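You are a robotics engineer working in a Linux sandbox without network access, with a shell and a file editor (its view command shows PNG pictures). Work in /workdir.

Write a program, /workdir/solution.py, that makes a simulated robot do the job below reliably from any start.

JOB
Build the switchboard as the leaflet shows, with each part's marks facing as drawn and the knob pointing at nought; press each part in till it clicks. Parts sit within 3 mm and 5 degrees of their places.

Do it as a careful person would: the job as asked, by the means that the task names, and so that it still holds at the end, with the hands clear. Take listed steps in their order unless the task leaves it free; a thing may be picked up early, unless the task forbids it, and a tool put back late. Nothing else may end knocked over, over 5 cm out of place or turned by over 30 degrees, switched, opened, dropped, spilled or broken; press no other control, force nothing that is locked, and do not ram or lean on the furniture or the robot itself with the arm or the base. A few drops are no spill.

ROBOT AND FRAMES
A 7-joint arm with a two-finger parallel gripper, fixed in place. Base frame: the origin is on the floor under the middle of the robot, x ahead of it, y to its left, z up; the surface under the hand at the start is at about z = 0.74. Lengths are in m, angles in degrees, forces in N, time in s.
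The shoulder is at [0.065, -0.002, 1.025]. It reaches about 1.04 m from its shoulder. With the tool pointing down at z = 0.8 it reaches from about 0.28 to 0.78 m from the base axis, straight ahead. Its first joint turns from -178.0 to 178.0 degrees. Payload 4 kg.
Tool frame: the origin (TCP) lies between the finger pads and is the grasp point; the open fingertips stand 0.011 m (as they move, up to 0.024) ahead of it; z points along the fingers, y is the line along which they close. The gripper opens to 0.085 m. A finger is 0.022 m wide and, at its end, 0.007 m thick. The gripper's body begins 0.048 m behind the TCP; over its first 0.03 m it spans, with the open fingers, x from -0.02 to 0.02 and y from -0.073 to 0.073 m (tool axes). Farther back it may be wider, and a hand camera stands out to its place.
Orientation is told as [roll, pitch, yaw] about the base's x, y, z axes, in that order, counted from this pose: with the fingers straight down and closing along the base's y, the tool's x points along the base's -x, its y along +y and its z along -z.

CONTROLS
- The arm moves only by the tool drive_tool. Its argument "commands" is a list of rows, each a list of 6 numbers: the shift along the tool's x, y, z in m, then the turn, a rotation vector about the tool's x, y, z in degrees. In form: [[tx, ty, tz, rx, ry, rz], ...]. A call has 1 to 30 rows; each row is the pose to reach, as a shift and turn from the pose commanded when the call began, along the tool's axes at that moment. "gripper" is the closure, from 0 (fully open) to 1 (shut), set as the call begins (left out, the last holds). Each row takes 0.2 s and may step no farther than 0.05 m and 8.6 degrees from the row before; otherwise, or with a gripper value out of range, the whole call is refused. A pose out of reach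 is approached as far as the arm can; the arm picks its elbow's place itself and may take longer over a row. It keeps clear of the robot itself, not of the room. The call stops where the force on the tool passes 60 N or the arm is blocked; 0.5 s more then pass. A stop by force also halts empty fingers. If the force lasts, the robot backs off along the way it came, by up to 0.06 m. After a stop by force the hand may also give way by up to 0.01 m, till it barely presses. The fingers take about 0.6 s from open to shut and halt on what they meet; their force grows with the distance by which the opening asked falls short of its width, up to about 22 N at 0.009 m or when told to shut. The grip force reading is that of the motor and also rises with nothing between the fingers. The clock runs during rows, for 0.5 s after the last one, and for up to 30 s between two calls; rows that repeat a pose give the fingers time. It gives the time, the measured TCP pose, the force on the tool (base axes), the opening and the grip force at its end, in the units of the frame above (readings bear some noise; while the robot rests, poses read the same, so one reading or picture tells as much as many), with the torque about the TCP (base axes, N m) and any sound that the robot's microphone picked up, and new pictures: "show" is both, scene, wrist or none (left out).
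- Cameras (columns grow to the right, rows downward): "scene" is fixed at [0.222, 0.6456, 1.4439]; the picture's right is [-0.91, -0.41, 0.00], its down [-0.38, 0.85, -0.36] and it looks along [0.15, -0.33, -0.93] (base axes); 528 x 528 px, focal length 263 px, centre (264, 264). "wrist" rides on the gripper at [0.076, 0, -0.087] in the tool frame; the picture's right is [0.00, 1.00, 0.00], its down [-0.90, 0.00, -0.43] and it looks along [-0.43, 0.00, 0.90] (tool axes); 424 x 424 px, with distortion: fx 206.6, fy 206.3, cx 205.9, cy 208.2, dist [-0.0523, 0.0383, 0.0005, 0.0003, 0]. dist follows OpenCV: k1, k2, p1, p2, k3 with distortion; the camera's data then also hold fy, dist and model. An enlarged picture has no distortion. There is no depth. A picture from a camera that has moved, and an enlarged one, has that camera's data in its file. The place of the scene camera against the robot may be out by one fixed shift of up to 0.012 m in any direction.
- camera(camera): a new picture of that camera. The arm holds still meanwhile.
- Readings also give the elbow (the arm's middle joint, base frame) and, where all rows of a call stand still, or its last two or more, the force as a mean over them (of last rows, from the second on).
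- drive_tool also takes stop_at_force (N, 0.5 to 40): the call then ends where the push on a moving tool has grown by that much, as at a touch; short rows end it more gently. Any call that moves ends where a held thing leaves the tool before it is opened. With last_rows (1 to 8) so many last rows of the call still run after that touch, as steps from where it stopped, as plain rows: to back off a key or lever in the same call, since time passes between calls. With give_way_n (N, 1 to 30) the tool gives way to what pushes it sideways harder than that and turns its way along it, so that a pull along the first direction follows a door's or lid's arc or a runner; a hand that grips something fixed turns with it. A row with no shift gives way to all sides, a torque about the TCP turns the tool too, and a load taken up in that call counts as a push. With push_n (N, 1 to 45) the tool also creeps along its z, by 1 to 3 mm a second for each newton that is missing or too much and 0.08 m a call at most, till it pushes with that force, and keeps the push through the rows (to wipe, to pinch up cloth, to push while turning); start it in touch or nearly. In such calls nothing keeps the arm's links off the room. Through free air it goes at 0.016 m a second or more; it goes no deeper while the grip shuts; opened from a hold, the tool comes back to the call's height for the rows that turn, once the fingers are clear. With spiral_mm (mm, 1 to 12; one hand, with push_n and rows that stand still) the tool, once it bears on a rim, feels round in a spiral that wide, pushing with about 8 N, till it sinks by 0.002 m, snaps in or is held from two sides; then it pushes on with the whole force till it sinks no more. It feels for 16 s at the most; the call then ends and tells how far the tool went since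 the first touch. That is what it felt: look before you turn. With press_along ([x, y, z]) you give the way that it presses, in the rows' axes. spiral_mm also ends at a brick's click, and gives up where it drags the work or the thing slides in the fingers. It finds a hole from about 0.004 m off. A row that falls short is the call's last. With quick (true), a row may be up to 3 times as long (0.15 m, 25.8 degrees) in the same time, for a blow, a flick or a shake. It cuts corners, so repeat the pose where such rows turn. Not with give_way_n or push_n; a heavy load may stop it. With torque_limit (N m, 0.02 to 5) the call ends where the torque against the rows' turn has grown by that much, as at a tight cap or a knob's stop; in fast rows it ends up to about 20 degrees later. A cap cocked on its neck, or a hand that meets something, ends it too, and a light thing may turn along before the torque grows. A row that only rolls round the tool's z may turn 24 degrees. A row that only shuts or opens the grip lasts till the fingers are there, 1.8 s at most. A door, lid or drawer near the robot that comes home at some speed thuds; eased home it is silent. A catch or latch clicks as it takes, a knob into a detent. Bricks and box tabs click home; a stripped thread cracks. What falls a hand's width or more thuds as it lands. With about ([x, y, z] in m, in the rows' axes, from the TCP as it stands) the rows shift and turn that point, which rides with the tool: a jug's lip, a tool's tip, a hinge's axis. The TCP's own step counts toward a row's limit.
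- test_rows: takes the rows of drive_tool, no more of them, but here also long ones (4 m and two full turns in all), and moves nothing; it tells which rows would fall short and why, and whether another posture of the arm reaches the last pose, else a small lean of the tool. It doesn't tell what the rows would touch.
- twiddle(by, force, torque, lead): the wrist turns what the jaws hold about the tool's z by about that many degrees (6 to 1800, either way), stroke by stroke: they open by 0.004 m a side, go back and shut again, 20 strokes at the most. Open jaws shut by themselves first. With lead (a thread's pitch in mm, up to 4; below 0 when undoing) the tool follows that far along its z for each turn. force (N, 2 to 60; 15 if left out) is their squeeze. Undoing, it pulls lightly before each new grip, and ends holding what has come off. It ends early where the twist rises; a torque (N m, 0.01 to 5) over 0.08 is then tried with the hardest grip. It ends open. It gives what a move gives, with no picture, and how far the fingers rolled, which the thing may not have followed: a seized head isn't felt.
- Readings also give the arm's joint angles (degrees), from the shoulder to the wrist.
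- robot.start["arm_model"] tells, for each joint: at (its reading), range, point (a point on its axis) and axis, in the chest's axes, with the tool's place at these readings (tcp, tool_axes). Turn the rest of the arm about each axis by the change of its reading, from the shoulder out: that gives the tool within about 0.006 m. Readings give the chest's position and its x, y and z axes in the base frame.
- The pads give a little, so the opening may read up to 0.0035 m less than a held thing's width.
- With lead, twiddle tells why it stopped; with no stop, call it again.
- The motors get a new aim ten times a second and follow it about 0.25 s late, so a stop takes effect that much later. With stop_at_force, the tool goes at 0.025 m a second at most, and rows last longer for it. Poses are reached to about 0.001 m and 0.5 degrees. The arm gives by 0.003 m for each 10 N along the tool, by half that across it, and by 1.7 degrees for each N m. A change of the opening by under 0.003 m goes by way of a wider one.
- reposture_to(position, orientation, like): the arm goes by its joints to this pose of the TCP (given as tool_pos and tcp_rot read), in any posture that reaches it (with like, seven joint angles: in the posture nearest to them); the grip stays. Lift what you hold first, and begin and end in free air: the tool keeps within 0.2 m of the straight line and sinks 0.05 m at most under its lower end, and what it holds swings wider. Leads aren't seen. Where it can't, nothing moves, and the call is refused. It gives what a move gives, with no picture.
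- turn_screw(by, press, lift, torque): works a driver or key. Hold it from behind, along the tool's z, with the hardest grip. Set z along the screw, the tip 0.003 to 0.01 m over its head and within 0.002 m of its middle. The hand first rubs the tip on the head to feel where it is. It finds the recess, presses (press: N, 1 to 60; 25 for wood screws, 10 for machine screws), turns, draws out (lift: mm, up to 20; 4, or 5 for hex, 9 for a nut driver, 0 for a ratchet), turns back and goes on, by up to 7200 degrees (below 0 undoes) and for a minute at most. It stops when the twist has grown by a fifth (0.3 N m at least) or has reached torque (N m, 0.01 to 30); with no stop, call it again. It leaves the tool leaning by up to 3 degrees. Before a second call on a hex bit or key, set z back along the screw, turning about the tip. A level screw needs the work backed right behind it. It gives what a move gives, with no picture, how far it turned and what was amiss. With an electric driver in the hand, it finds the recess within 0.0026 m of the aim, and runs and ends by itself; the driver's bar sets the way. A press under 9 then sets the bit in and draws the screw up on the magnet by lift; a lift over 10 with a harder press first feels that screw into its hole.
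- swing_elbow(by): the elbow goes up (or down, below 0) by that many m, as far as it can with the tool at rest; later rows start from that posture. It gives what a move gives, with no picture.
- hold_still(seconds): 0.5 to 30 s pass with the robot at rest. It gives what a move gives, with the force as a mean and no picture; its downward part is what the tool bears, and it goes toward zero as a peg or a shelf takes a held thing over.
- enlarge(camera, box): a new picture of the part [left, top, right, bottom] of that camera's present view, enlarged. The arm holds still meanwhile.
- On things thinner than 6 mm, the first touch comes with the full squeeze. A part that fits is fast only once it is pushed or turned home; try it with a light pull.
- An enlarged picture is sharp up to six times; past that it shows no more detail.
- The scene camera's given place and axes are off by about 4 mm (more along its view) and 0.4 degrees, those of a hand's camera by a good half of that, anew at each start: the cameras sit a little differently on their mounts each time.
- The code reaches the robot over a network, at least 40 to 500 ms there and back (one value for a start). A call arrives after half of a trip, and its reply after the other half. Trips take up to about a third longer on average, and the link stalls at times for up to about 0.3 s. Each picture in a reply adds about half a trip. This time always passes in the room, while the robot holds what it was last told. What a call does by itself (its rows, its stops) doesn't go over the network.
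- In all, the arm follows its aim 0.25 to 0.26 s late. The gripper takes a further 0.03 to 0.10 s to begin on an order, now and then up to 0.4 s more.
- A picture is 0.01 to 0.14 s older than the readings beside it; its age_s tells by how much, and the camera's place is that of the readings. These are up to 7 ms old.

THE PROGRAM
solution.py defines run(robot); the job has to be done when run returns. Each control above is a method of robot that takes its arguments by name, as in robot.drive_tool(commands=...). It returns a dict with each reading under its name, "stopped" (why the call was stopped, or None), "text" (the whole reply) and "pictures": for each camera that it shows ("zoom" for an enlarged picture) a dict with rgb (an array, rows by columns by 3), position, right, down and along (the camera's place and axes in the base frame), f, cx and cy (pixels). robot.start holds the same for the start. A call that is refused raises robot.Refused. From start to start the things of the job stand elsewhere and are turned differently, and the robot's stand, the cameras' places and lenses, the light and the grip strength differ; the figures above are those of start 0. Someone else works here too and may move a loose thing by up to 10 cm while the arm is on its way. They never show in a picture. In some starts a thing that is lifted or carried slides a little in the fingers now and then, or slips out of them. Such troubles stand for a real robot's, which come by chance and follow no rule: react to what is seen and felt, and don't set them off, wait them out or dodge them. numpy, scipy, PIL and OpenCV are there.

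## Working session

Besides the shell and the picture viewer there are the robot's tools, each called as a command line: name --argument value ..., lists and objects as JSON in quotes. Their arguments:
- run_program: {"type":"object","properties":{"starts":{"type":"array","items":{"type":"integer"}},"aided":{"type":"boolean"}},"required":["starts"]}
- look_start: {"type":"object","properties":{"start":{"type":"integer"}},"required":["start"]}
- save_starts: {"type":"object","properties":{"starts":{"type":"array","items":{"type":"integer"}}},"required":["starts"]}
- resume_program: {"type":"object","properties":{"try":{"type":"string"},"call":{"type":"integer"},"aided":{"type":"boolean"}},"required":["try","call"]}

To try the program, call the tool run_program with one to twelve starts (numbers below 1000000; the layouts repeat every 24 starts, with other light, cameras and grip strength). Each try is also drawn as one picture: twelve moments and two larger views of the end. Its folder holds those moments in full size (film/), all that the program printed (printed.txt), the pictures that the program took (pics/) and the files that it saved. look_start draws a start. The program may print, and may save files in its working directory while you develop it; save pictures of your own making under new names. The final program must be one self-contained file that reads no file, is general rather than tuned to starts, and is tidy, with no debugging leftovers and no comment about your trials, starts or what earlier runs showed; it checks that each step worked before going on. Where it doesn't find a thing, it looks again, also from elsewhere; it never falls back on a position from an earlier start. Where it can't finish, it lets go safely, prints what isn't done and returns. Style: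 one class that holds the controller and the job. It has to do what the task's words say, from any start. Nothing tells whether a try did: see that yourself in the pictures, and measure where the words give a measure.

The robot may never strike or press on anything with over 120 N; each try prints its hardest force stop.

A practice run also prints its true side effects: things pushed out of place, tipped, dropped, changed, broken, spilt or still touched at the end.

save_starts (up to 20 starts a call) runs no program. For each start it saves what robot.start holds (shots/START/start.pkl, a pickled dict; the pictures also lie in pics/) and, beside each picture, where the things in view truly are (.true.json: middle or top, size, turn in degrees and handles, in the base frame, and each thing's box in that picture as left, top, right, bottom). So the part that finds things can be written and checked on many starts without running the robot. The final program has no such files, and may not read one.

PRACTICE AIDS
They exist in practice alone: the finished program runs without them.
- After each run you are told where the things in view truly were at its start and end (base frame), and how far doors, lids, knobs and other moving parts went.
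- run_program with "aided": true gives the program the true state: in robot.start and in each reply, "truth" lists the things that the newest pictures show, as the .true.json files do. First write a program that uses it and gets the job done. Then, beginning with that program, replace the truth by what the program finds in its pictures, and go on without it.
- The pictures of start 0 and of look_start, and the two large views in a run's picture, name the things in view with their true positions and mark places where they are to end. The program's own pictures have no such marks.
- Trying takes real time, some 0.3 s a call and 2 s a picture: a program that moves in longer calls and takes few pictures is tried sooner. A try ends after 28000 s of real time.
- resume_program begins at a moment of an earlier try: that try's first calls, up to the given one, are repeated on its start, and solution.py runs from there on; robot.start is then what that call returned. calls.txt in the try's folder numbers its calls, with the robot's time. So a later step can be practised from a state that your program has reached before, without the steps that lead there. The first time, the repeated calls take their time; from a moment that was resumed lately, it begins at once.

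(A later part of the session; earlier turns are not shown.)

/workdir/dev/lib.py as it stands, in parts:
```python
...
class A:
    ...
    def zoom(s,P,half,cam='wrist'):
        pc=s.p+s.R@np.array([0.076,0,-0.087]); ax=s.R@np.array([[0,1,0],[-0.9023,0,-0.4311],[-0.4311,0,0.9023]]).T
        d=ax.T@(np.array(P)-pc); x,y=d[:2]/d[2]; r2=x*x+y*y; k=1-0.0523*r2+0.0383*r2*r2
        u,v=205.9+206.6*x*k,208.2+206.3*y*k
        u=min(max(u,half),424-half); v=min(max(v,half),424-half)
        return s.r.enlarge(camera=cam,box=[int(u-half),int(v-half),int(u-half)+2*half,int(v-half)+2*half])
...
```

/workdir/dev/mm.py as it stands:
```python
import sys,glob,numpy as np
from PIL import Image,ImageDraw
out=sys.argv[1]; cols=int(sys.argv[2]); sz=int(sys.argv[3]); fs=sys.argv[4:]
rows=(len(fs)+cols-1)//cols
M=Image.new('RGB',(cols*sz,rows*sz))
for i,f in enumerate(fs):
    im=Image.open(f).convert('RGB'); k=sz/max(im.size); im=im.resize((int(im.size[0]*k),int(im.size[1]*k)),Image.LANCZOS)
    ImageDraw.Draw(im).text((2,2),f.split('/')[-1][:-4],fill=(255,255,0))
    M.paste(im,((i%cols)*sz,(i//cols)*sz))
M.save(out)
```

View /workdir/dev/a.png

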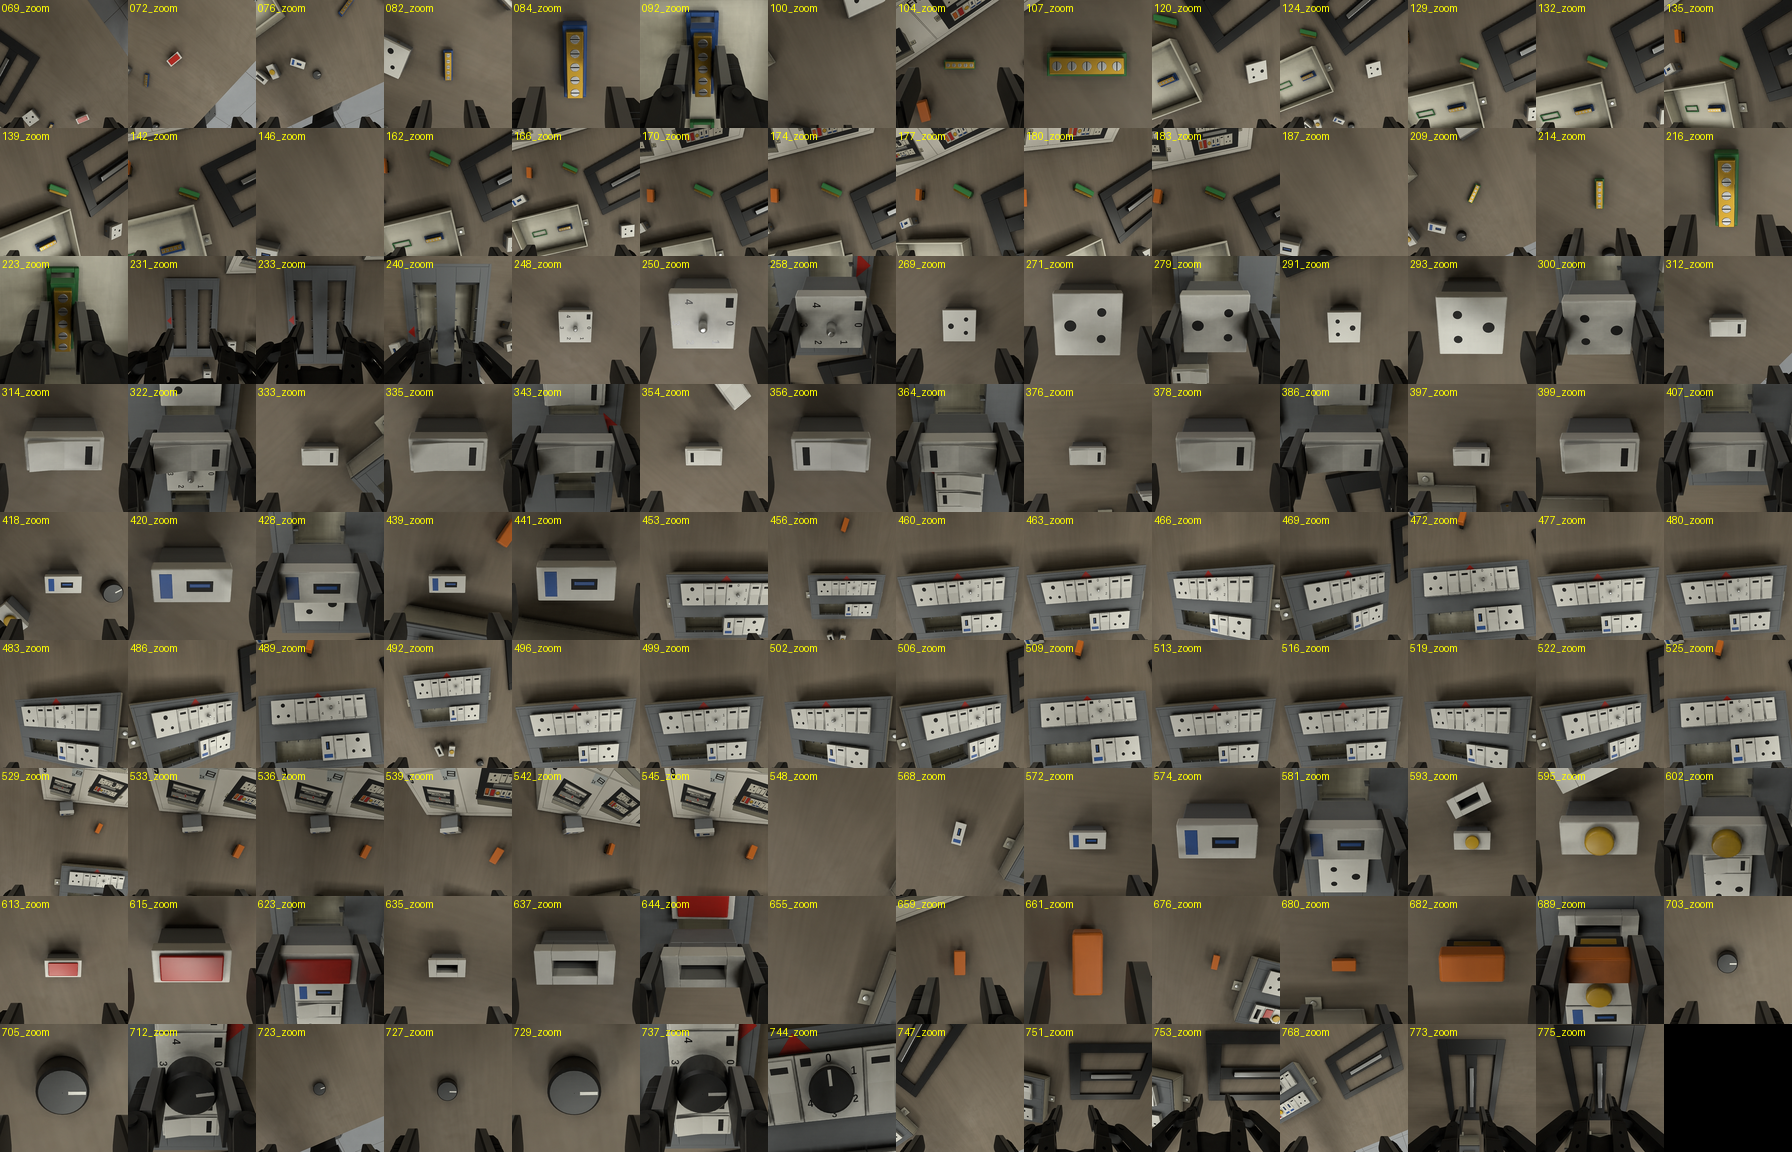

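```bash
cd /workdir; cmp solution.py runs/033_start112/solution.py && echo same
```

```text
same
```

run_program --starts '[124,125,126,127,128,129,130,131,132,133,134,135]'

```text
start 124: the program ran to its end; ended at 918 s after 561 calls; force stops 0; side effects: none; picture: runs/034_start124/film.png
truly, at the start (base frame, m): green earth terminal middle [0.515, -0.117, 0.748], turned 39.0 degrees; blue neutral terminal middle [0.645, 0.221, 0.748], turned 25.0 degrees; grid frame middle [0.895, 0.126, 0.745], turned -173.0 degrees; socket module middle [0.563, 0.16, 0.757], turned 8.0 degrees; rocker switch middle [0.728, 0.051, 0.759], turned 87.0 degrees; rocker switch middle [0.523, -0.017, 0.759], turned -102.0 degrees; fan regulator middle [0.436, -0.099, 0.762], turned -179.0 degrees; rocker switch middle [0.638, 0.058, 0.759], turned -60.0 degrees; rocker switch middle [0.542, 0.063, 0.759], turned 162.0 degrees; fuse module middle [0.607, 0.318, 0.757], turned 34.0 degrees; red indicator middle [0.518, -0.425, 0.759], turned -176.0 degrees; bell push middle [0.789, -0.075, 0.76], turned -56.0 degrees; usb module middle [0.464, -0.298, 0.757], turned -49.0 degrees; usb module middle [0.517, -0.199, 0.757], turned -166.0 degrees; rocker switch middle [0.378, 0.065, 0.759], turned -86.0 degrees; socket module middle [0.621, -0.394, 0.757], turned -98.0 degrees
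truly, at the end (base frame, m): grid frame middle [0.645, -0.15, 0.784], turned -90.0 degrees; socket module middle [0.607, -0.218, 0.781], turned -90.0 degrees; rocker switch middle [0.682, -0.229, 0.783], turned -90.0 degrees; rocker switch middle [0.682, -0.139, 0.783], turned -90.0 degrees; fan regulator middle [0.682, -0.173, 0.786], turned -90.0 degrees; rocker switch middle [0.682, -0.207, 0.783], turned -90.0 degrees; rocker switch middle [0.607, -0.184, 0.783], turned -90.0 degrees; fuse module middle [0.608, -0.071, 0.781], turned -90.0 degrees; red indicator middle [0.608, -0.094, 0.782], turned -90.0 degrees; bell push middle [0.608, -0.116, 0.783], turned -90.0 degrees; usb module middle [0.607, -0.139, 0.781], turned -90.0 degrees; usb module middle [0.607, -0.161, 0.781], turned -90.0 degrees; rocker switch middle [0.683, -0.117, 0.783], turned -90.0 degrees; socket module middle [0.683, -0.083, 0.781], turned -90.0 degrees; regulator knob middle [0.682, -0.173, 0.807], turned -90.0 degrees; fuse carrier middle [0.608, -0.071, 0.797], turned -90.0 degrees
The switchboard is built.

start 125: the program ran to its end; ended at 900 s after 494 calls; force stops 0; side effects: none; picture: runs/034_start125/film.png
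truly, at the start (base frame, m): green earth terminal middle [0.353, 0.182, 0.748], turned 70.0 degrees; blue neutral terminal middle [0.461, -0.042, 0.748], turned 19.0 degrees; grid frame middle [0.756, 0.324, 0.745], turned -95.0 degrees; socket module middle [0.805, 0.142, 0.757], turned -153.0 degrees; rocker switch middle [0.622, 0.316, 0.759], turned -82.0 degrees; rocker switch middle [0.606, 0.196, 0.759], turned -81.0 degrees; fan regulator middle [0.474, 0.135, 0.762], turned -81.0 degrees; rocker switch middle [0.516, 0.064, 0.759], turned -53.0 degrees; rocker switch middle [0.469, 0.34, 0.759], turned 141.0 degrees; fuse module middle [0.544, 0.411, 0.757], turned -93.0 degrees; red indicator middle [0.608, -0.176, 0.759], turned -103.0 degrees; bell push middle [0.461, -0.352, 0.76], turned -89.0 degrees; usb module middle [0.745, 0.041, 0.757], turned -90.0 degrees; usb module middle [0.468, -0.245, 0.757], turned 50.0 degrees; rocker switch middle [0.446, 0.216, 0.759], turned -12.0 degrees; socket module middle [0.55, -0.423, 0.757], turned 63.0 degrees
truly, at the end (base frame, m): grid frame middle [0.645, 0.0, 0.784], turned -90.0 degrees; socket module middle [0.607, -0.068, 0.781], turned -90.0 degrees; rocker switch middle [0.607, -0.034, 0.783], turned -90.0 degrees; rocker switch middle [0.682, -0.079, 0.783], turned -90.0 degrees; fan regulator middle [0.682, -0.023, 0.786], turned -90.0 degrees; rocker switch middle [0.683, 0.011, 0.783], turned -91.0 degrees; rocker switch middle [0.682, -0.057, 0.783], turned -90.0 degrees; fuse module middle [0.608, 0.079, 0.781], turned -90.0 degrees; red indicator middle [0.608, 0.056, 0.782], turned -90.0 degrees; bell push middle [0.608, 0.034, 0.783], turned -90.0 degrees; usb module middle [0.608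, 0.011, 0.781], turned -90.0 degrees; usb module middle [0.607, -0.011, 0.781], turned -90.0 degrees; rocker switch middle [0.683, 0.033, 0.783], turned -90.0 degrees; socket module middle [0.683, 0.067, 0.781], turned -90.0 degrees; regulator knob middle [0.682, -0.023, 0.807], turned -90.0 degrees; fuse carrier middle [0.608, 0.079, 0.797], turned -90.0 degrees
The switchboard is built.

start 126: the program ran to its end; ended at 780 s after 473 calls; force stops 0; side effects: none; picture: runs/034_start126/film.png
truly, at the start (base frame, m): green earth terminal middle [0.775, -0.186, 0.748], turned 135.0 degrees; blue neutral terminal middle [0.526, -0.323, 0.748], turned -42.0 degrees; grid frame middle [0.845, 0.196, 0.745], turned -169.0 degrees; socket module middle [0.662, 0.341, 0.757], turned 39.0 degrees; rocker switch middle [0.56, 0.082, 0.759], turned -109.0 degrees; rocker switch middle [0.666, 0.186, 0.759], turned -97.0 degrees; fan regulator middle [0.488, -0.044, 0.762], turned 105.0 degrees; rocker switch middle [0.662, 0.081, 0.759], turned -103.0 degrees; rocker switch middle [0.368, 0.151, 0.759], turned 41.0 degrees; fuse module middle [0.48, -0.203, 0.757], turned 84.0 degrees; red indicator middle [0.545, -0.259, 0.759], turned -28.0 degrees; bell push middle [0.397, -0.164, 0.76], turned 74.0 degrees; usb module middle [0.47, -0.108, 0.757], turned 60.0 degrees; usb module middle [0.401, -0.451, 0.757], turned 53.0 degrees; rocker switch middle [0.365, 0.027, 0.759], turned -2.0 degrees; socket module middle [0.623, -0.407, 0.757], turned 85.0 degrees
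truly, at the end (base frame, m): grid frame middle [0.645, -0.1, 0.784], turned -90.0 degrees; socket module middle [0.682, -0.033, 0.781], turned -90.0 degrees; rocker switch middle [0.607, -0.134, 0.783], turned -90.0 degrees; rocker switch middle [0.682, -0.179, 0.783], turned -89.0 degrees; fan regulator middle [0.682, -0.123, 0.786], turned -90.0 degrees; rocker switch middle [0.682, -0.157, 0.783], turned -90.0 degrees; rocker switch middle [0.682, -0.089, 0.783], turned -89.0 degrees; fuse module middle [0.607, -0.021, 0.781], turned 90.0 degrees; red indicator middle [0.607, -0.044, 0.782], turned 90.0 degrees; bell push middle [0.607, -0.066, 0.783], turned 90.0 degrees; usb module middle [0.607, -0.111, 0.781], turned -90.0 degrees; usb module middle [0.607, -0.089, 0.781], turned -90.0 degrees; rocker switch middle [0.682, -0.067, 0.783], turned -90.0 degrees; socket module middle [0.607, -0.168, 0.781], turned -90.0 degrees; regulator knob middle [0.682, -0.123, 0.807], turned -91.0 degrees; fuse carrier middle [0.608, -0.021, 0.797], turned -89.0 degrees
The switchboard is built.

start 127: the program ran to its end; ended at 972 s after 496 calls; force stops 0; side effects: none; picture: runs/034_start127/film.png
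truly, at the start (base frame, m): green earth terminal middle [0.624, -0.336, 0.748], turned 147.0 degrees; blue neutral terminal middle [0.53, -0.013, 0.748], turned 94.0 degrees; grid frame middle [0.754, 0.116, 0.745], turned -89.0 degrees; socket module middle [0.746, 0.319, 0.757], turned -99.0 degrees; rocker switch middle [0.553, 0.119, 0.759], turned -81.0 degrees; rocker switch middle [0.559, 0.056, 0.759], turned -89.0 degrees; fan regulator middle [0.554, 0.179, 0.762], turned -67.0 degrees; rocker switch middle [0.628, 0.049, 0.759], turned 148.0 degrees; rocker switch middle [0.405, 0.208, 0.759], turned -149.0 degrees; fuse module middle [0.408, -0.103, 0.757], turned 51.0 degrees; red indicator middle [0.61, -0.424, 0.759], turned 100.0 degrees; bell push middle [0.4, -0.225, 0.76], turned 178.0 degrees; usb module middle [0.448, -0.011, 0.757], turned 160.0 degrees; usb module middle [0.519, -0.164, 0.757], turned 70.0 degrees; rocker switch middle [0.43, 0.122, 0.759], turned -53.0 degrees; socket module middle [0.497, -0.4, 0.757], turned 127.0 degrees
truly, at the end (base frame, m): grid frame middle [0.645, -0.15, 0.784], turned -90.0 degrees; socket module middle [0.607, -0.218, 0.781], turned -90.0 degrees; rocker switch middle [0.682, -0.207, 0.783], turned -90.0 degrees; rocker switch middle [0.682, -0.139, 0.783], turned -90.0 degrees; fan regulator middle [0.682, -0.173, 0.786], turned -90.0 degrees; rocker switch middle [0.607, -0.184, 0.783], turned -90.0 degrees; rocker switch middle [0.682, -0.117, 0.783], turned -90.0 degrees; fuse module middle [0.607, -0.072, 0.781], turned 90.0 degrees; red indicator middle [0.607, -0.094, 0.782], turned 90.0 degrees; bell push middle [0.607, -0.117, 0.783], turned -90.0 degrees; usb module middle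 [0.607, -0.162, 0.781], turned -90.0 degrees; usb module middle [0.607, -0.139, 0.781], turned -90.0 degrees; rocker switch middle [0.682, -0.229, 0.783], turned -90.0 degrees; socket module middle [0.682, -0.083, 0.781], turned -90.0 degrees; regulator knob middle [0.682, -0.173, 0.807], turned -90.0 degrees; fuse carrier middle [0.607, -0.071, 0.798], turned 91.0 degrees
The switchboard is built.

start 128: the program ran to its end; ended at 884 s after 538 calls; force stops 0; side effects: none; picture: runs/034_start128/film.png
truly, at the start (base frame, m): green earth terminal middle [0.54, -0.112, 0.748], turned -65.0 degrees; blue neutral terminal middle [0.779, -0.103, 0.748], turned -68.0 degrees; grid frame middle [0.767, 0.248, 0.745], turned 88.0 degrees; socket module middle [0.446, 0.427, 0.757], turned -49.0 degrees; rocker switch middle [0.541, 0.273, 0.759], turned 104.0 degrees; rocker switch middle [0.627, 0.231, 0.759], turned -99.0 degrees; fan regulator middle [0.672, 0.448, 0.762], turned 100.0 degrees; rocker switch middle [0.604, 0.163, 0.759], turned 77.0 degrees; rocker switch middle [0.373, 0.245, 0.759], turned -35.0 degrees; fuse module middle [0.381, -0.005, 0.757], turned 0.0 degrees; red indicator middle [0.456, -0.317, 0.759], turned 69.0 degrees; bell push middle [0.738, 0.047, 0.76], turned 166.0 degrees; usb module middle [0.521, 0.069, 0.757], turned 164.0 degrees; usb module middle [0.843, 0.006, 0.757], turned 101.0 degrees; rocker switch middle [0.367, 0.165, 0.759], turned 48.0 degrees; socket module middle [0.593, -0.301, 0.757], turned -33.0 degrees
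truly, at the end (base frame, m): grid frame middle [0.645, 0.0, 0.784], turned -90.0 degrees; socket module middle [0.682, 0.067, 0.781], turned -90.0 degrees; rocker switch middle [0.683, -0.056, 0.783], turned -90.0 degrees; rocker switch middle [0.608, -0.034, 0.783], turned -90.0 degrees; fan regulator middle [0.683, -0.023, 0.786], turned -90.0 degrees; rocker switch middle [0.683, -0.079, 0.783], turned -90.0 degrees; rocker switch middle [0.682, 0.011, 0.783], turned -90.0 degrees; fuse module middle [0.607, 0.078, 0.781], turned 90.0 degrees; red indicator middle [0.607, 0.056, 0.782], turned 90.0 degrees; bell push middle [0.607, 0.033, 0.783], turned 91.0 degrees; usb module middle [0.608, -0.012, 0.781], turned -90.0 degrees; usb module middle [0.607, 0.011, 0.781], turned -89.0 degrees; rocker switch middle [0.682, 0.034, 0.783], turned -90.0 degrees; socket module middle [0.608, -0.068, 0.781], turned -90.0 degrees; regulator knob middle [0.683, -0.023, 0.807], turned -91.0 degrees; fuse carrier middle [0.608, 0.078, 0.797], turned -90.0 degrees
The switchboard is built.

start 129: the program ran to its end; ended at 1051 s after 602 calls; force stops 0; side effects: none; picture: runs/034_start129/film.png
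truly, at the start (base frame, m): green earth terminal middle [0.441, -0.452, 0.748], turned -38.0 degrees; blue neutral terminal middle [0.509, 0.071, 0.748], turned 47.0 degrees; grid frame middle [0.82, 0.296, 0.745], turned -88.0 degrees; socket module middle [0.368, 0.182, 0.757], turned -86.0 degrees; rocker switch middle [0.687, 0.099, 0.759], turned -82.0 degrees; rocker switch middle [0.617, 0.138, 0.759], turned 115.0 degrees; fan regulator middle [0.534, 0.355, 0.762], turned -87.0 degrees; rocker switch middle [0.606, 0.078, 0.759], turned 164.0 degrees; rocker switch middle [0.387, 0.081, 0.759], turned -116.0 degrees; fuse module middle [0.58, 0.21, 0.757], turned -60.0 degrees; red indicator middle [0.64, -0.386, 0.759], turned -93.0 degrees; bell push middle [0.768, -0.064, 0.76], turned 174.0 degrees; usb module middle [0.587, -0.532, 0.757], turned 52.0 degrees; usb module middle [0.776, -0.191, 0.757], turned 161.0 degrees; rocker switch middle [0.534, 0.152, 0.759], turned -84.0 degrees; socket module middle [0.478, -0.146, 0.757], turned -136.0 degrees
truly, at the end (base frame, m): grid frame middle [0.645, -0.1, 0.784], turned -90.0 degrees; socket module middle [0.683, -0.033, 0.781], turned -90.0 degrees; rocker switch middle [0.607, -0.134, 0.783], turned -90.0 degrees; rocker switch middle [0.682, -0.179, 0.783], turned -90.0 degrees; fan regulator middle [0.682, -0.123, 0.786], turned -90.0 degrees; rocker switch middle [0.682, -0.156, 0.783], turned -90.0 degrees; rocker switch middle [0.683, -0.066, 0.783], turned -90.0 degrees; fuse module middle [0.608, -0.021, 0.781], turned -90.0 degrees; red indicator middle [0.608, -0.044, 0.782], turned -90.0 degrees; bell push middle [0.608, -0.066, 0.783], turned 90.0 degrees; usb module middle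 [0.608, -0.089, 0.781], turned -91.0 degrees; usb module middle [0.607, -0.111, 0.781], turned -90.0 degrees; rocker switch middle [0.683, -0.089, 0.783], turned -90.0 degrees; socket module middle [0.607, -0.167, 0.781], turned -90.0 degrees; regulator knob middle [0.682, -0.123, 0.807], turned -89.0 degrees; fuse carrier middle [0.608, -0.021, 0.797], turned -89.0 degrees
The switchboard is built.

start 130: the program ran to its end; ended at 876 s after 519 calls; force stops 0; side effects: none; picture: runs/034_start130/film.png
truly, at the start (base frame, m): green earth terminal middle [0.433, -0.25, 0.748], turned 109.0 degrees; blue neutral terminal middle [0.425, -0.333, 0.748], turned 34.0 degrees; grid frame middle [0.767, 0.242, 0.745], turned 92.0 degrees; socket module middle [0.559, 0.232, 0.757], turned -1.0 degrees; rocker switch middle [0.552, 0.127, 0.759], turned -92.0 degrees; rocker switch middle [0.593, 0.173, 0.759], turned -102.0 degrees; fan regulator middle [0.552, 0.361, 0.762], turned -165.0 degrees; rocker switch middle [0.577, 0.079, 0.759], turned 62.0 degrees; rocker switch middle [0.447, 0.192, 0.759], turned -102.0 degrees; fuse module middle [0.37, -0.074, 0.757], turned 85.0 degrees; red indicator middle [0.624, -0.32, 0.759], turned 39.0 degrees; bell push middle [0.469, -0.173, 0.76], turned 20.0 degrees; usb module middle [0.843, -0.221, 0.757], turned 61.0 degrees; usb module middle [0.518, -0.362, 0.757], turned 148.0 degrees; rocker switch middle [0.375, 0.02, 0.759], turned -147.0 degrees; socket module middle [0.561, -0.286, 0.757], turned 95.0 degrees
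truly, at the end (base frame, m): grid frame middle [0.645, -0.1, 0.784], turned -90.0 degrees; socket module middle [0.608, -0.168, 0.781], turned -90.0 degrees; rocker switch middle [0.682, -0.089, 0.783], turned -91.0 degrees; rocker switch middle [0.683, -0.179, 0.783], turned -90.0 degrees; fan regulator middle [0.682, -0.123, 0.786], turned -90.0 degrees; rocker switch middle [0.683, -0.156, 0.783], turned -90.0 degrees; rocker switch middle [0.682, -0.066, 0.783], turned -90.0 degrees; fuse module middle [0.607, -0.022, 0.781], turned 90.0 degrees; red indicator middle [0.607, -0.044, 0.782], turned 89.0 degrees; bell push middle [0.607, -0.067, 0.783], turned 89.0 degrees; usb module middle [0.607, -0.089, 0.781], turned -90.0 degrees; usb module middle [0.607, -0.112, 0.781], turned -90.0 degrees; rocker switch middle [0.607, -0.134, 0.783], turned -90.0 degrees; socket module middle [0.682, -0.033, 0.781], turned -90.0 degrees; regulator knob middle [0.682, -0.123, 0.807], turned -89.0 degrees; fuse carrier middle [0.608, -0.022, 0.797], turned -90.0 degrees
The switchboard is built.

start 131: the program ran to its end; ended at 757 s after 479 calls; force stops 0; side effects: none; picture: runs/034_start131/film.png
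truly, at the start (base frame, m): green earth terminal middle [0.499, -0.108, 0.748], turned 67.0 degrees; blue neutral terminal middle [0.556, -0.038, 0.748], turned -38.0 degrees; grid frame middle [0.834, 0.2, 0.745], turned -89.0 degrees; socket module middle [0.507, 0.275, 0.757], turned 147.0 degrees; rocker switch middle [0.714, 0.187, 0.759], turned -84.0 degrees; rocker switch middle [0.643, 0.134, 0.759], turned -90.0 degrees; fan regulator middle [0.685, 0.245, 0.762], turned 101.0 degrees; rocker switch middle [0.711, 0.069, 0.759], turned -109.0 degrees; rocker switch middle [0.588, 0.24, 0.759], turned 154.0 degrees; fuse module middle [0.472, -0.004, 0.757], turned -82.0 degrees; red indicator middle [0.533, -0.526, 0.759], turned 50.0 degrees; bell push middle [0.48, -0.32, 0.76], turned -104.0 degrees; usb module middle [0.831, -0.039, 0.757], turned -20.0 degrees; usb module middle [0.534, -0.426, 0.757], turned 28.0 degrees; rocker switch middle [0.576, 0.04, 0.759], turned -17.0 degrees; socket module middle [0.532, -0.214, 0.757], turned -85.0 degrees
truly, at the end (base frame, m): grid frame middle [0.695, -0.1, 0.784], turned -90.0 degrees; socket module middle [0.657, -0.168, 0.781], turned -90.0 degrees; rocker switch middle [0.657, -0.134, 0.783], turned -90.0 degrees; rocker switch middle [0.732, -0.157, 0.783], turned -90.0 degrees; fan regulator middle [0.732, -0.123, 0.786], turned -90.0 degrees; rocker switch middle [0.732, -0.179, 0.783], turned -90.0 degrees; rocker switch middle [0.732, -0.089, 0.783], turned -90.0 degrees; fuse module middle [0.657, -0.022, 0.781], turned -90.0 degrees; red indicator middle [0.657, -0.044, 0.782], turned 90.0 degrees; bell push middle [0.657, -0.067, 0.783], turned -91.0 degrees; usb module middle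 [0.657, -0.089, 0.781], turned -90.0 degrees; usb module middle [0.657, -0.112, 0.781], turned -90.0 degrees; rocker switch middle [0.732, -0.067, 0.783], turned -90.0 degrees; socket module middle [0.732, -0.033, 0.781], turned -90.0 degrees; regulator knob middle [0.732, -0.123, 0.807], turned -89.0 degrees; fuse carrier middle [0.658, -0.022, 0.797], turned -90.0 degrees
The switchboard is built.

start 132: the program ran to its end; ended at 1143 s after 667 calls; force stops 0; side effects: none; picture: runs/034_start132/film.png
truly, at the start (base frame, m): green earth terminal middle [0.475, -0.229, 0.748], turned -79.0 degrees; blue neutral terminal middle [0.406, 0.073, 0.748], turned -73.0 degrees; grid frame middle [0.792, 0.136, 0.745], turned -75.0 degrees; socket module middle [0.375, -0.08, 0.757], turned 87.0 degrees; rocker switch middle [0.561, 0.06, 0.759], turned -106.0 degrees; rocker switch middle [0.608, -0.002, 0.759], turned -83.0 degrees; fan regulator middle [0.628, 0.178, 0.762], turned 4.0 degrees; rocker switch middle [0.672, -0.029, 0.759], turned 92.0 degrees; rocker switch middle [0.548, 0.141, 0.759], turned 151.0 degrees; fuse module middle [0.484, -0.078, 0.757], turned -63.0 degrees; red indicator middle [0.512, -0.145, 0.759], turned 151.0 degrees; bell push middle [0.462, -0.303, 0.76], turned 129.0 degrees; usb module middle [0.638, -0.546, 0.757], turned 96.0 degrees; usb module middle [0.652, -0.474, 0.757], turned -168.0 degrees; rocker switch middle [0.627, 0.071, 0.759], turned -37.0 degrees; socket module middle [0.612, -0.396, 0.757], turned 65.0 degrees
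truly, at the end (base frame, m): grid frame middle [0.645, -0.2, 0.784], turned -90.0 degrees; socket module middle [0.683, -0.133, 0.781], turned -90.0 degrees; rocker switch middle [0.683, -0.166, 0.783], turned -90.0 degrees; rocker switch middle [0.682, -0.256, 0.783], turned -90.0 degrees; fan regulator middle [0.682, -0.223, 0.786], turned -90.0 degrees; rocker switch middle [0.607, -0.234, 0.783], turned -90.0 degrees; rocker switch middle [0.683, -0.189, 0.783], turned -90.0 degrees; fuse module middle [0.608, -0.121, 0.781], turned -90.0 degrees; red indicator middle [0.608, -0.144, 0.782], turned 90.0 degrees; bell push middle [0.608, -0.166, 0.783], turned 90.0 degrees; usb module middle [0.608, -0.189, 0.781], turned -90.0 degrees; usb module middle [0.607, -0.211, 0.781], turned -90.0 degrees; rocker switch middle [0.682, -0.279, 0.783], turned -90.0 degrees; socket module middle [0.607, -0.267, 0.781], turned -90.0 degrees; regulator knob middle [0.682, -0.223, 0.807], turned -90.0 degrees; fuse carrier middle [0.608, -0.121, 0.797], turned -90.0 degrees
The switchboard is built.

start 133: the program ran to its end; ended at 879 s after 532 calls; force stops 0; side effects: none; picture: runs/034_start133/film.png
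truly, at the start (base frame, m): green earth terminal middle [0.419, -0.061, 0.748], turned -132.0 degrees; blue neutral terminal middle [0.488, -0.053, 0.748], turned -40.0 degrees; grid frame middle [0.77, 0.342, 0.745], turned 90.0 degrees; socket module middle [0.496, 0.451, 0.757], turned -114.0 degrees; rocker switch middle [0.649, 0.36, 0.759], turned 123.0 degrees; rocker switch middle [0.67, 0.17, 0.759], turned -103.0 degrees; fan regulator middle [0.602, 0.457, 0.762], turned -132.0 degrees; rocker switch middle [0.572, 0.193, 0.759], turned 75.0 degrees; rocker switch middle [0.636, 0.241, 0.759], turned -164.0 degrees; fuse module middle [0.447, 0.187, 0.757], turned 79.0 degrees; red indicator middle [0.807, -0.092, 0.759], turned -129.0 degrees; bell push middle [0.45, 0.106, 0.76], turned 6.0 degrees; usb module middle [0.504, 0.054, 0.757], turned 144.0 degrees; usb module middle [0.497, -0.233, 0.757], turned -60.0 degrees; rocker switch middle [0.567, 0.266, 0.759], turned -83.0 degrees; socket module middle [0.373, -0.271, 0.757], turned -39.0 degrees
truly, at the end (base frame, m): grid frame middle [0.645, 0.0, 0.784], turned -90.0 degrees; socket module middle [0.607, -0.068, 0.781], turned -90.0 degrees; rocker switch middle [0.607, -0.034, 0.783], turned -90.0 degrees; rocker switch middle [0.682, -0.079, 0.783], turned -90.0 degrees; fan regulator middle [0.682, -0.023, 0.786], turned -90.0 degrees; rocker switch middle [0.683, 0.033, 0.783], turned -90.0 degrees; rocker switch middle [0.682, -0.057, 0.783], turned -90.0 degrees; fuse module middle [0.608, 0.078, 0.781], turned 90.0 degrees; red indicator middle [0.608, 0.056, 0.782], turned -90.0 degrees; bell push middle [0.608, 0.033, 0.783], turned -90.0 degrees; usb module middle [0.607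, -0.012, 0.781], turned -90.0 degrees; usb module middle [0.608, 0.011, 0.781], turned -90.0 degrees; rocker switch middle [0.683, 0.011, 0.783], turned -91.0 degrees; socket module middle [0.683, 0.067, 0.781], turned -90.0 degrees; regulator knob middle [0.682, -0.023, 0.807], turned -89.0 degrees; fuse carrier middle [0.608, 0.078, 0.797], turned -90.0 degrees
The switchboard is built.

start 134: the program ran to its end; ended at 1004 s after 566 calls; force stops 0; side effects: none; picture: runs/034_start134/film.png
truly, at the start (base frame, m): green earth terminal middle [0.786, -0.085, 0.748], turned 69.0 degrees; blue neutral terminal middle [0.815, 0.115, 0.748], turned -164.0 degrees; grid frame middle [0.794, 0.295, 0.745], turned -92.0 degrees; socket module middle [0.431, 0.031, 0.757], turned 164.0 degrees; rocker switch middle [0.666, 0.311, 0.759], turned -71.0 degrees; rocker switch middle [0.66, 0.236, 0.759], turned -84.0 degrees; fan regulator middle [0.67, 0.405, 0.762], turned 94.0 degrees; rocker switch middle [0.515, 0.1, 0.759], turned -88.0 degrees; rocker switch middle [0.333, 0.187, 0.759], turned -5.0 degrees; fuse module middle [0.5, 0.161, 0.757], turned -98.0 degrees; red indicator middle [0.41, -0.2, 0.759], turned 123.0 degrees; bell push middle [0.829, -0.205, 0.76], turned 143.0 degrees; usb module middle [0.439, -0.362, 0.757], turned 57.0 degrees; usb module middle [0.487, -0.296, 0.757], turned 87.0 degrees; rocker switch middle [0.56, 0.265, 0.759], turned -92.0 degrees; socket module middle [0.615, -0.226, 0.757], turned -104.0 degrees
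truly, at the end (base frame, m): grid frame middle [0.645, 0.0, 0.784], turned -90.0 degrees; socket module middle [0.608, -0.068, 0.781], turned -90.0 degrees; rocker switch middle [0.608, -0.034, 0.783], turned -90.0 degrees; rocker switch middle [0.683, -0.079, 0.783], turned -90.0 degrees; fan regulator middle [0.683, -0.023, 0.786], turned -90.0 degrees; rocker switch middle [0.682, 0.011, 0.783], turned -90.0 degrees; rocker switch middle [0.682, 0.033, 0.783], turned -90.0 degrees; fuse module middle [0.607, 0.078, 0.781], turned -90.0 degrees; red indicator middle [0.607, 0.056, 0.782], turned 90.0 degrees; bell push middle [0.607, 0.033, 0.783], turned 90.0 degrees; usb module middle [0.607, 0.011, 0.781], turned -90.0 degrees; usb module middle [0.608, -0.012, 0.781], turned -89.0 degrees; rocker switch middle [0.683, -0.057, 0.783], turned -90.0 degrees; socket module middle [0.682, 0.067, 0.781], turned -90.0 degrees; regulator knob middle [0.683, -0.023, 0.807], turned -91.0 degrees; fuse carrier middle [0.608, 0.078, 0.797], turned 90.0 degrees
The switchboard is built.

start 135: the program ran to its end; ended at 944 s after 476 calls; force stops 0; side effects: none; picture: runs/034_start135/film.png
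truly, at the start (base frame, m): green earth terminal middle [0.397, -0.239, 0.748], turned -95.0 degrees; blue neutral terminal middle [0.506, -0.242, 0.748], turned -53.0 degrees; grid frame middle [0.763, 0.23, 0.745], turned -97.0 degrees; socket module middle [0.57, 0.44, 0.757], turned -123.0 degrees; rocker switch middle [0.605, 0.238, 0.759], turned -79.0 degrees; rocker switch middle [0.615, 0.189, 0.759], turned -97.0 degrees; fan regulator middle [0.497, 0.027, 0.762], turned -63.0 degrees; rocker switch middle [0.526, 0.096, 0.759], turned -106.0 degrees; rocker switch middle [0.36, 0.12, 0.759], turned 59.0 degrees; fuse module middle [0.585, 0.316, 0.757], turned 140.0 degrees; red indicator middle [0.817, -0.067, 0.759], turned -7.0 degrees; bell push middle [0.771, 0.013, 0.76], turned -47.0 degrees; usb module middle [0.649, -0.349, 0.757], turned 14.0 degrees; usb module middle [0.465, -0.051, 0.757], turned -42.0 degrees; rocker switch middle [0.541, 0.177, 0.759], turned 90.0 degrees; socket module middle [0.549, -0.334, 0.757], turned 55.0 degrees
truly, at the end (base frame, m): grid frame middle [0.645, -0.05, 0.784], turned -90.0 degrees; socket module middle [0.608, -0.118, 0.781], turned -90.0 degrees; rocker switch middle [0.608, -0.084, 0.783], turned -90.0 degrees; rocker switch middle [0.683, -0.129, 0.783], turned -90.0 degrees; fan regulator middle [0.683, -0.072, 0.786], turned -90.0 degrees; rocker switch middle [0.682, -0.039, 0.783], turned -90.0 degrees; rocker switch middle [0.682, -0.016, 0.783], turned -90.0 degrees; fuse module middle [0.607, 0.029, 0.781], turned 90.0 degrees; red indicator middle [0.607, 0.006, 0.782], turned -90.0 degrees; bell push middle [0.607, -0.016, 0.783], turned -90.0 degrees; usb module middle [0.607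, -0.039, 0.781], turned -90.0 degrees; usb module middle [0.608, -0.061, 0.781], turned -90.0 degrees; rocker switch middle [0.683, -0.106, 0.783], turned -90.0 degrees; socket module middle [0.682, 0.018, 0.781], turned -90.0 degrees; regulator knob middle [0.683, -0.072, 0.807], turned -91.0 degrees; fuse carrier middle [0.608, 0.029, 0.797], turned 90.0 degrees
The switchboard is built.
```

```bash
cd /workdir; files=""; for d in runs/034_*; do files="$files $d/pics/$(ls $d/pics | grep png | sort -n | tail -1)"; done; python3 dev/mm.py dev/end034.png 4 360 $files; for d in runs/034_*; do echo $d $(awk '{print $4}' $d/calls.txt | sort | uniq -c | tr -s ' \n' ' '); done
cat > dev/ev.py <<'EOF'
"""Clean runs: the sequence of calls per try, split at pictures; flags searches (3+ picture stops in a row with no grip)."""
import sys,re,glob
for d in sys.argv[1:]:
    calls=[l.split() for l in open(d+'/calls.txt')]
    s=''.join({'drive_tool':'d','reposture_to':'r','enlarge':'E','hold_still':'h'}.get(c[3],'?') for c in calls)
    runs=[(m.start(),m.group().count('E')) for m in re.finditer(r'(?:d{1,3}rd?E){4,}',s)]
    print(d[-3:],[(a+1,n) for a,n in runs][1:])
EOF
python3 dev/ev.py runs/033_* runs/034_*
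```

```text
runs/034_start124 314 drive_tool 100 enlarge 3 hold_still 144 reposture_to
runs/034_start125 279 drive_tool 86 enlarge 2 hold_still 127 reposture_to
runs/034_start126 267 drive_tool 84 enlarge 1 hold_still 121 reposture_to
runs/034_start127 278 drive_tool 89 enlarge 2 hold_still 127 reposture_to
runs/034_start128 303 drive_tool 94 enlarge 4 hold_still 137 reposture_to
runs/034_start129 333 drive_tool 111 enlarge 3 hold_still 155 reposture_to
runs/034_start130 293 drive_tool 91 enlarge 3 hold_still 132 reposture_to
runs/034_start131 268 drive_tool 85 enlarge 2 hold_still 124 reposture_to
runs/034_start132 370 drive_tool 118 enlarge 9 hold_still 170 reposture_to
runs/034_start133 299 drive_tool 93 enlarge 4 hold_still 136 reposture_to
runs/034_start134 315 drive_tool 102 enlarge 4 hold_still 144 reposture_to
runs/034_start135 268 drive_tool 85 enlarge 1 hold_still 122 reposture_to
112 [(449, 4)]
113 [(442, 4)]
114 []
115 []
116 []
117 []
118 []
119 []
120 []
121 []
122 [(92, 8), (129, 8), (401, 30)]
123 []
124 [(171, 4)]
125 []
126 []
127 [(415, 4)]
128 []
129 [(402, 6), (539, 6)]
130 []
131 []
132 [(372, 8), (416, 7), (450, 7)]
133 []
134 [(101, 6)]
135 []
```

View /workdir/dev/end034.png

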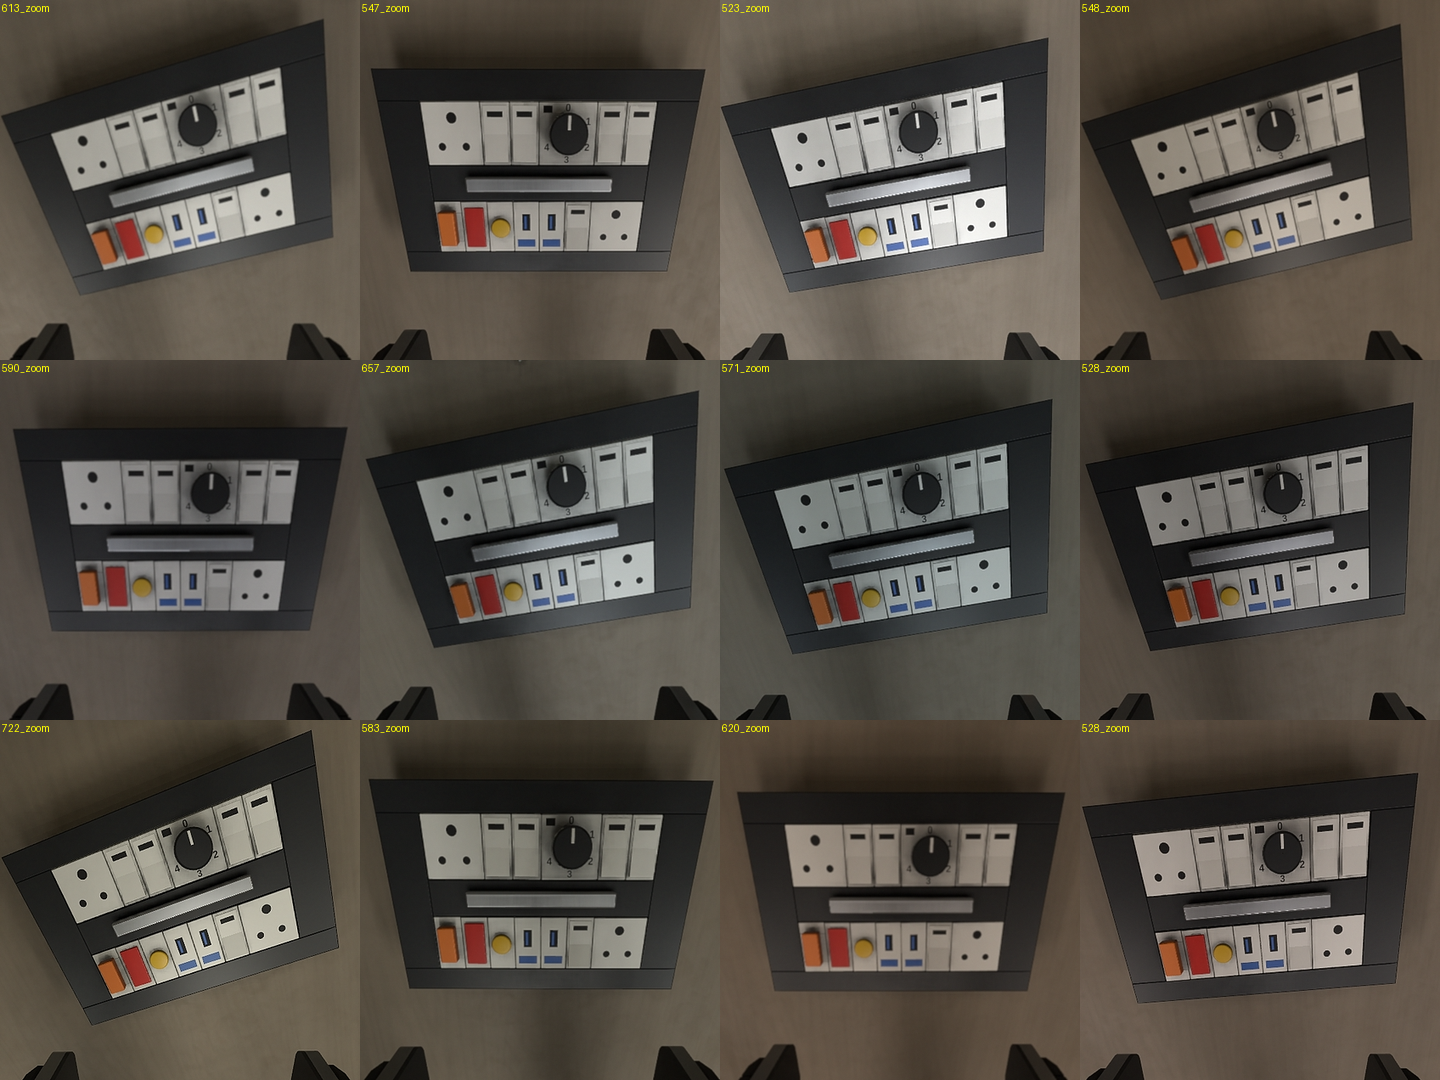

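```bash
cd /workdir; cat > dev/ev2.py <<'EOF'
import sys,glob,re
from PIL import Image,ImageDraw
rows=[]
for a in sys.argv[2:]:
    st,call=a.split(':'); d=glob.glob('runs/03[34]_start'+st)[0]
    calls=[l.split() for l in open(d+'/calls.txt')]
    k=sum(c[3]=='enlarge' for c in calls[:int(call)])
    fs=sorted(glob.glob(d+'/pics/*zoom.png'),key=lambda f:int(f.split('/')[-1].split('_')[0]))
    rows.append((st,fs[max(k-3,0):k+9]))
sz=145; M=Image.new('RGB',(12*sz,len(rows)*sz))
for r,(st,fs) in enumerate(rows):
    for i,f in enumerate(fs):
        im=Image.open(f).convert('RGB').resize((sz,sz),Image.LANCZOS); ImageDraw.Draw(im).text((2,2),st+' '+f.split('/')[-1][:3],fill=(255,255,0)); M.paste(im,(i*sz,r*sz))
M.save(sys.argv[1])
EOF
python3 dev/ev2.py dev/a.png 112:449 113:442 124:171 127:415 129:402 129:539 132:372 132:416 132:450 134:101
```

```text
(no output)
```

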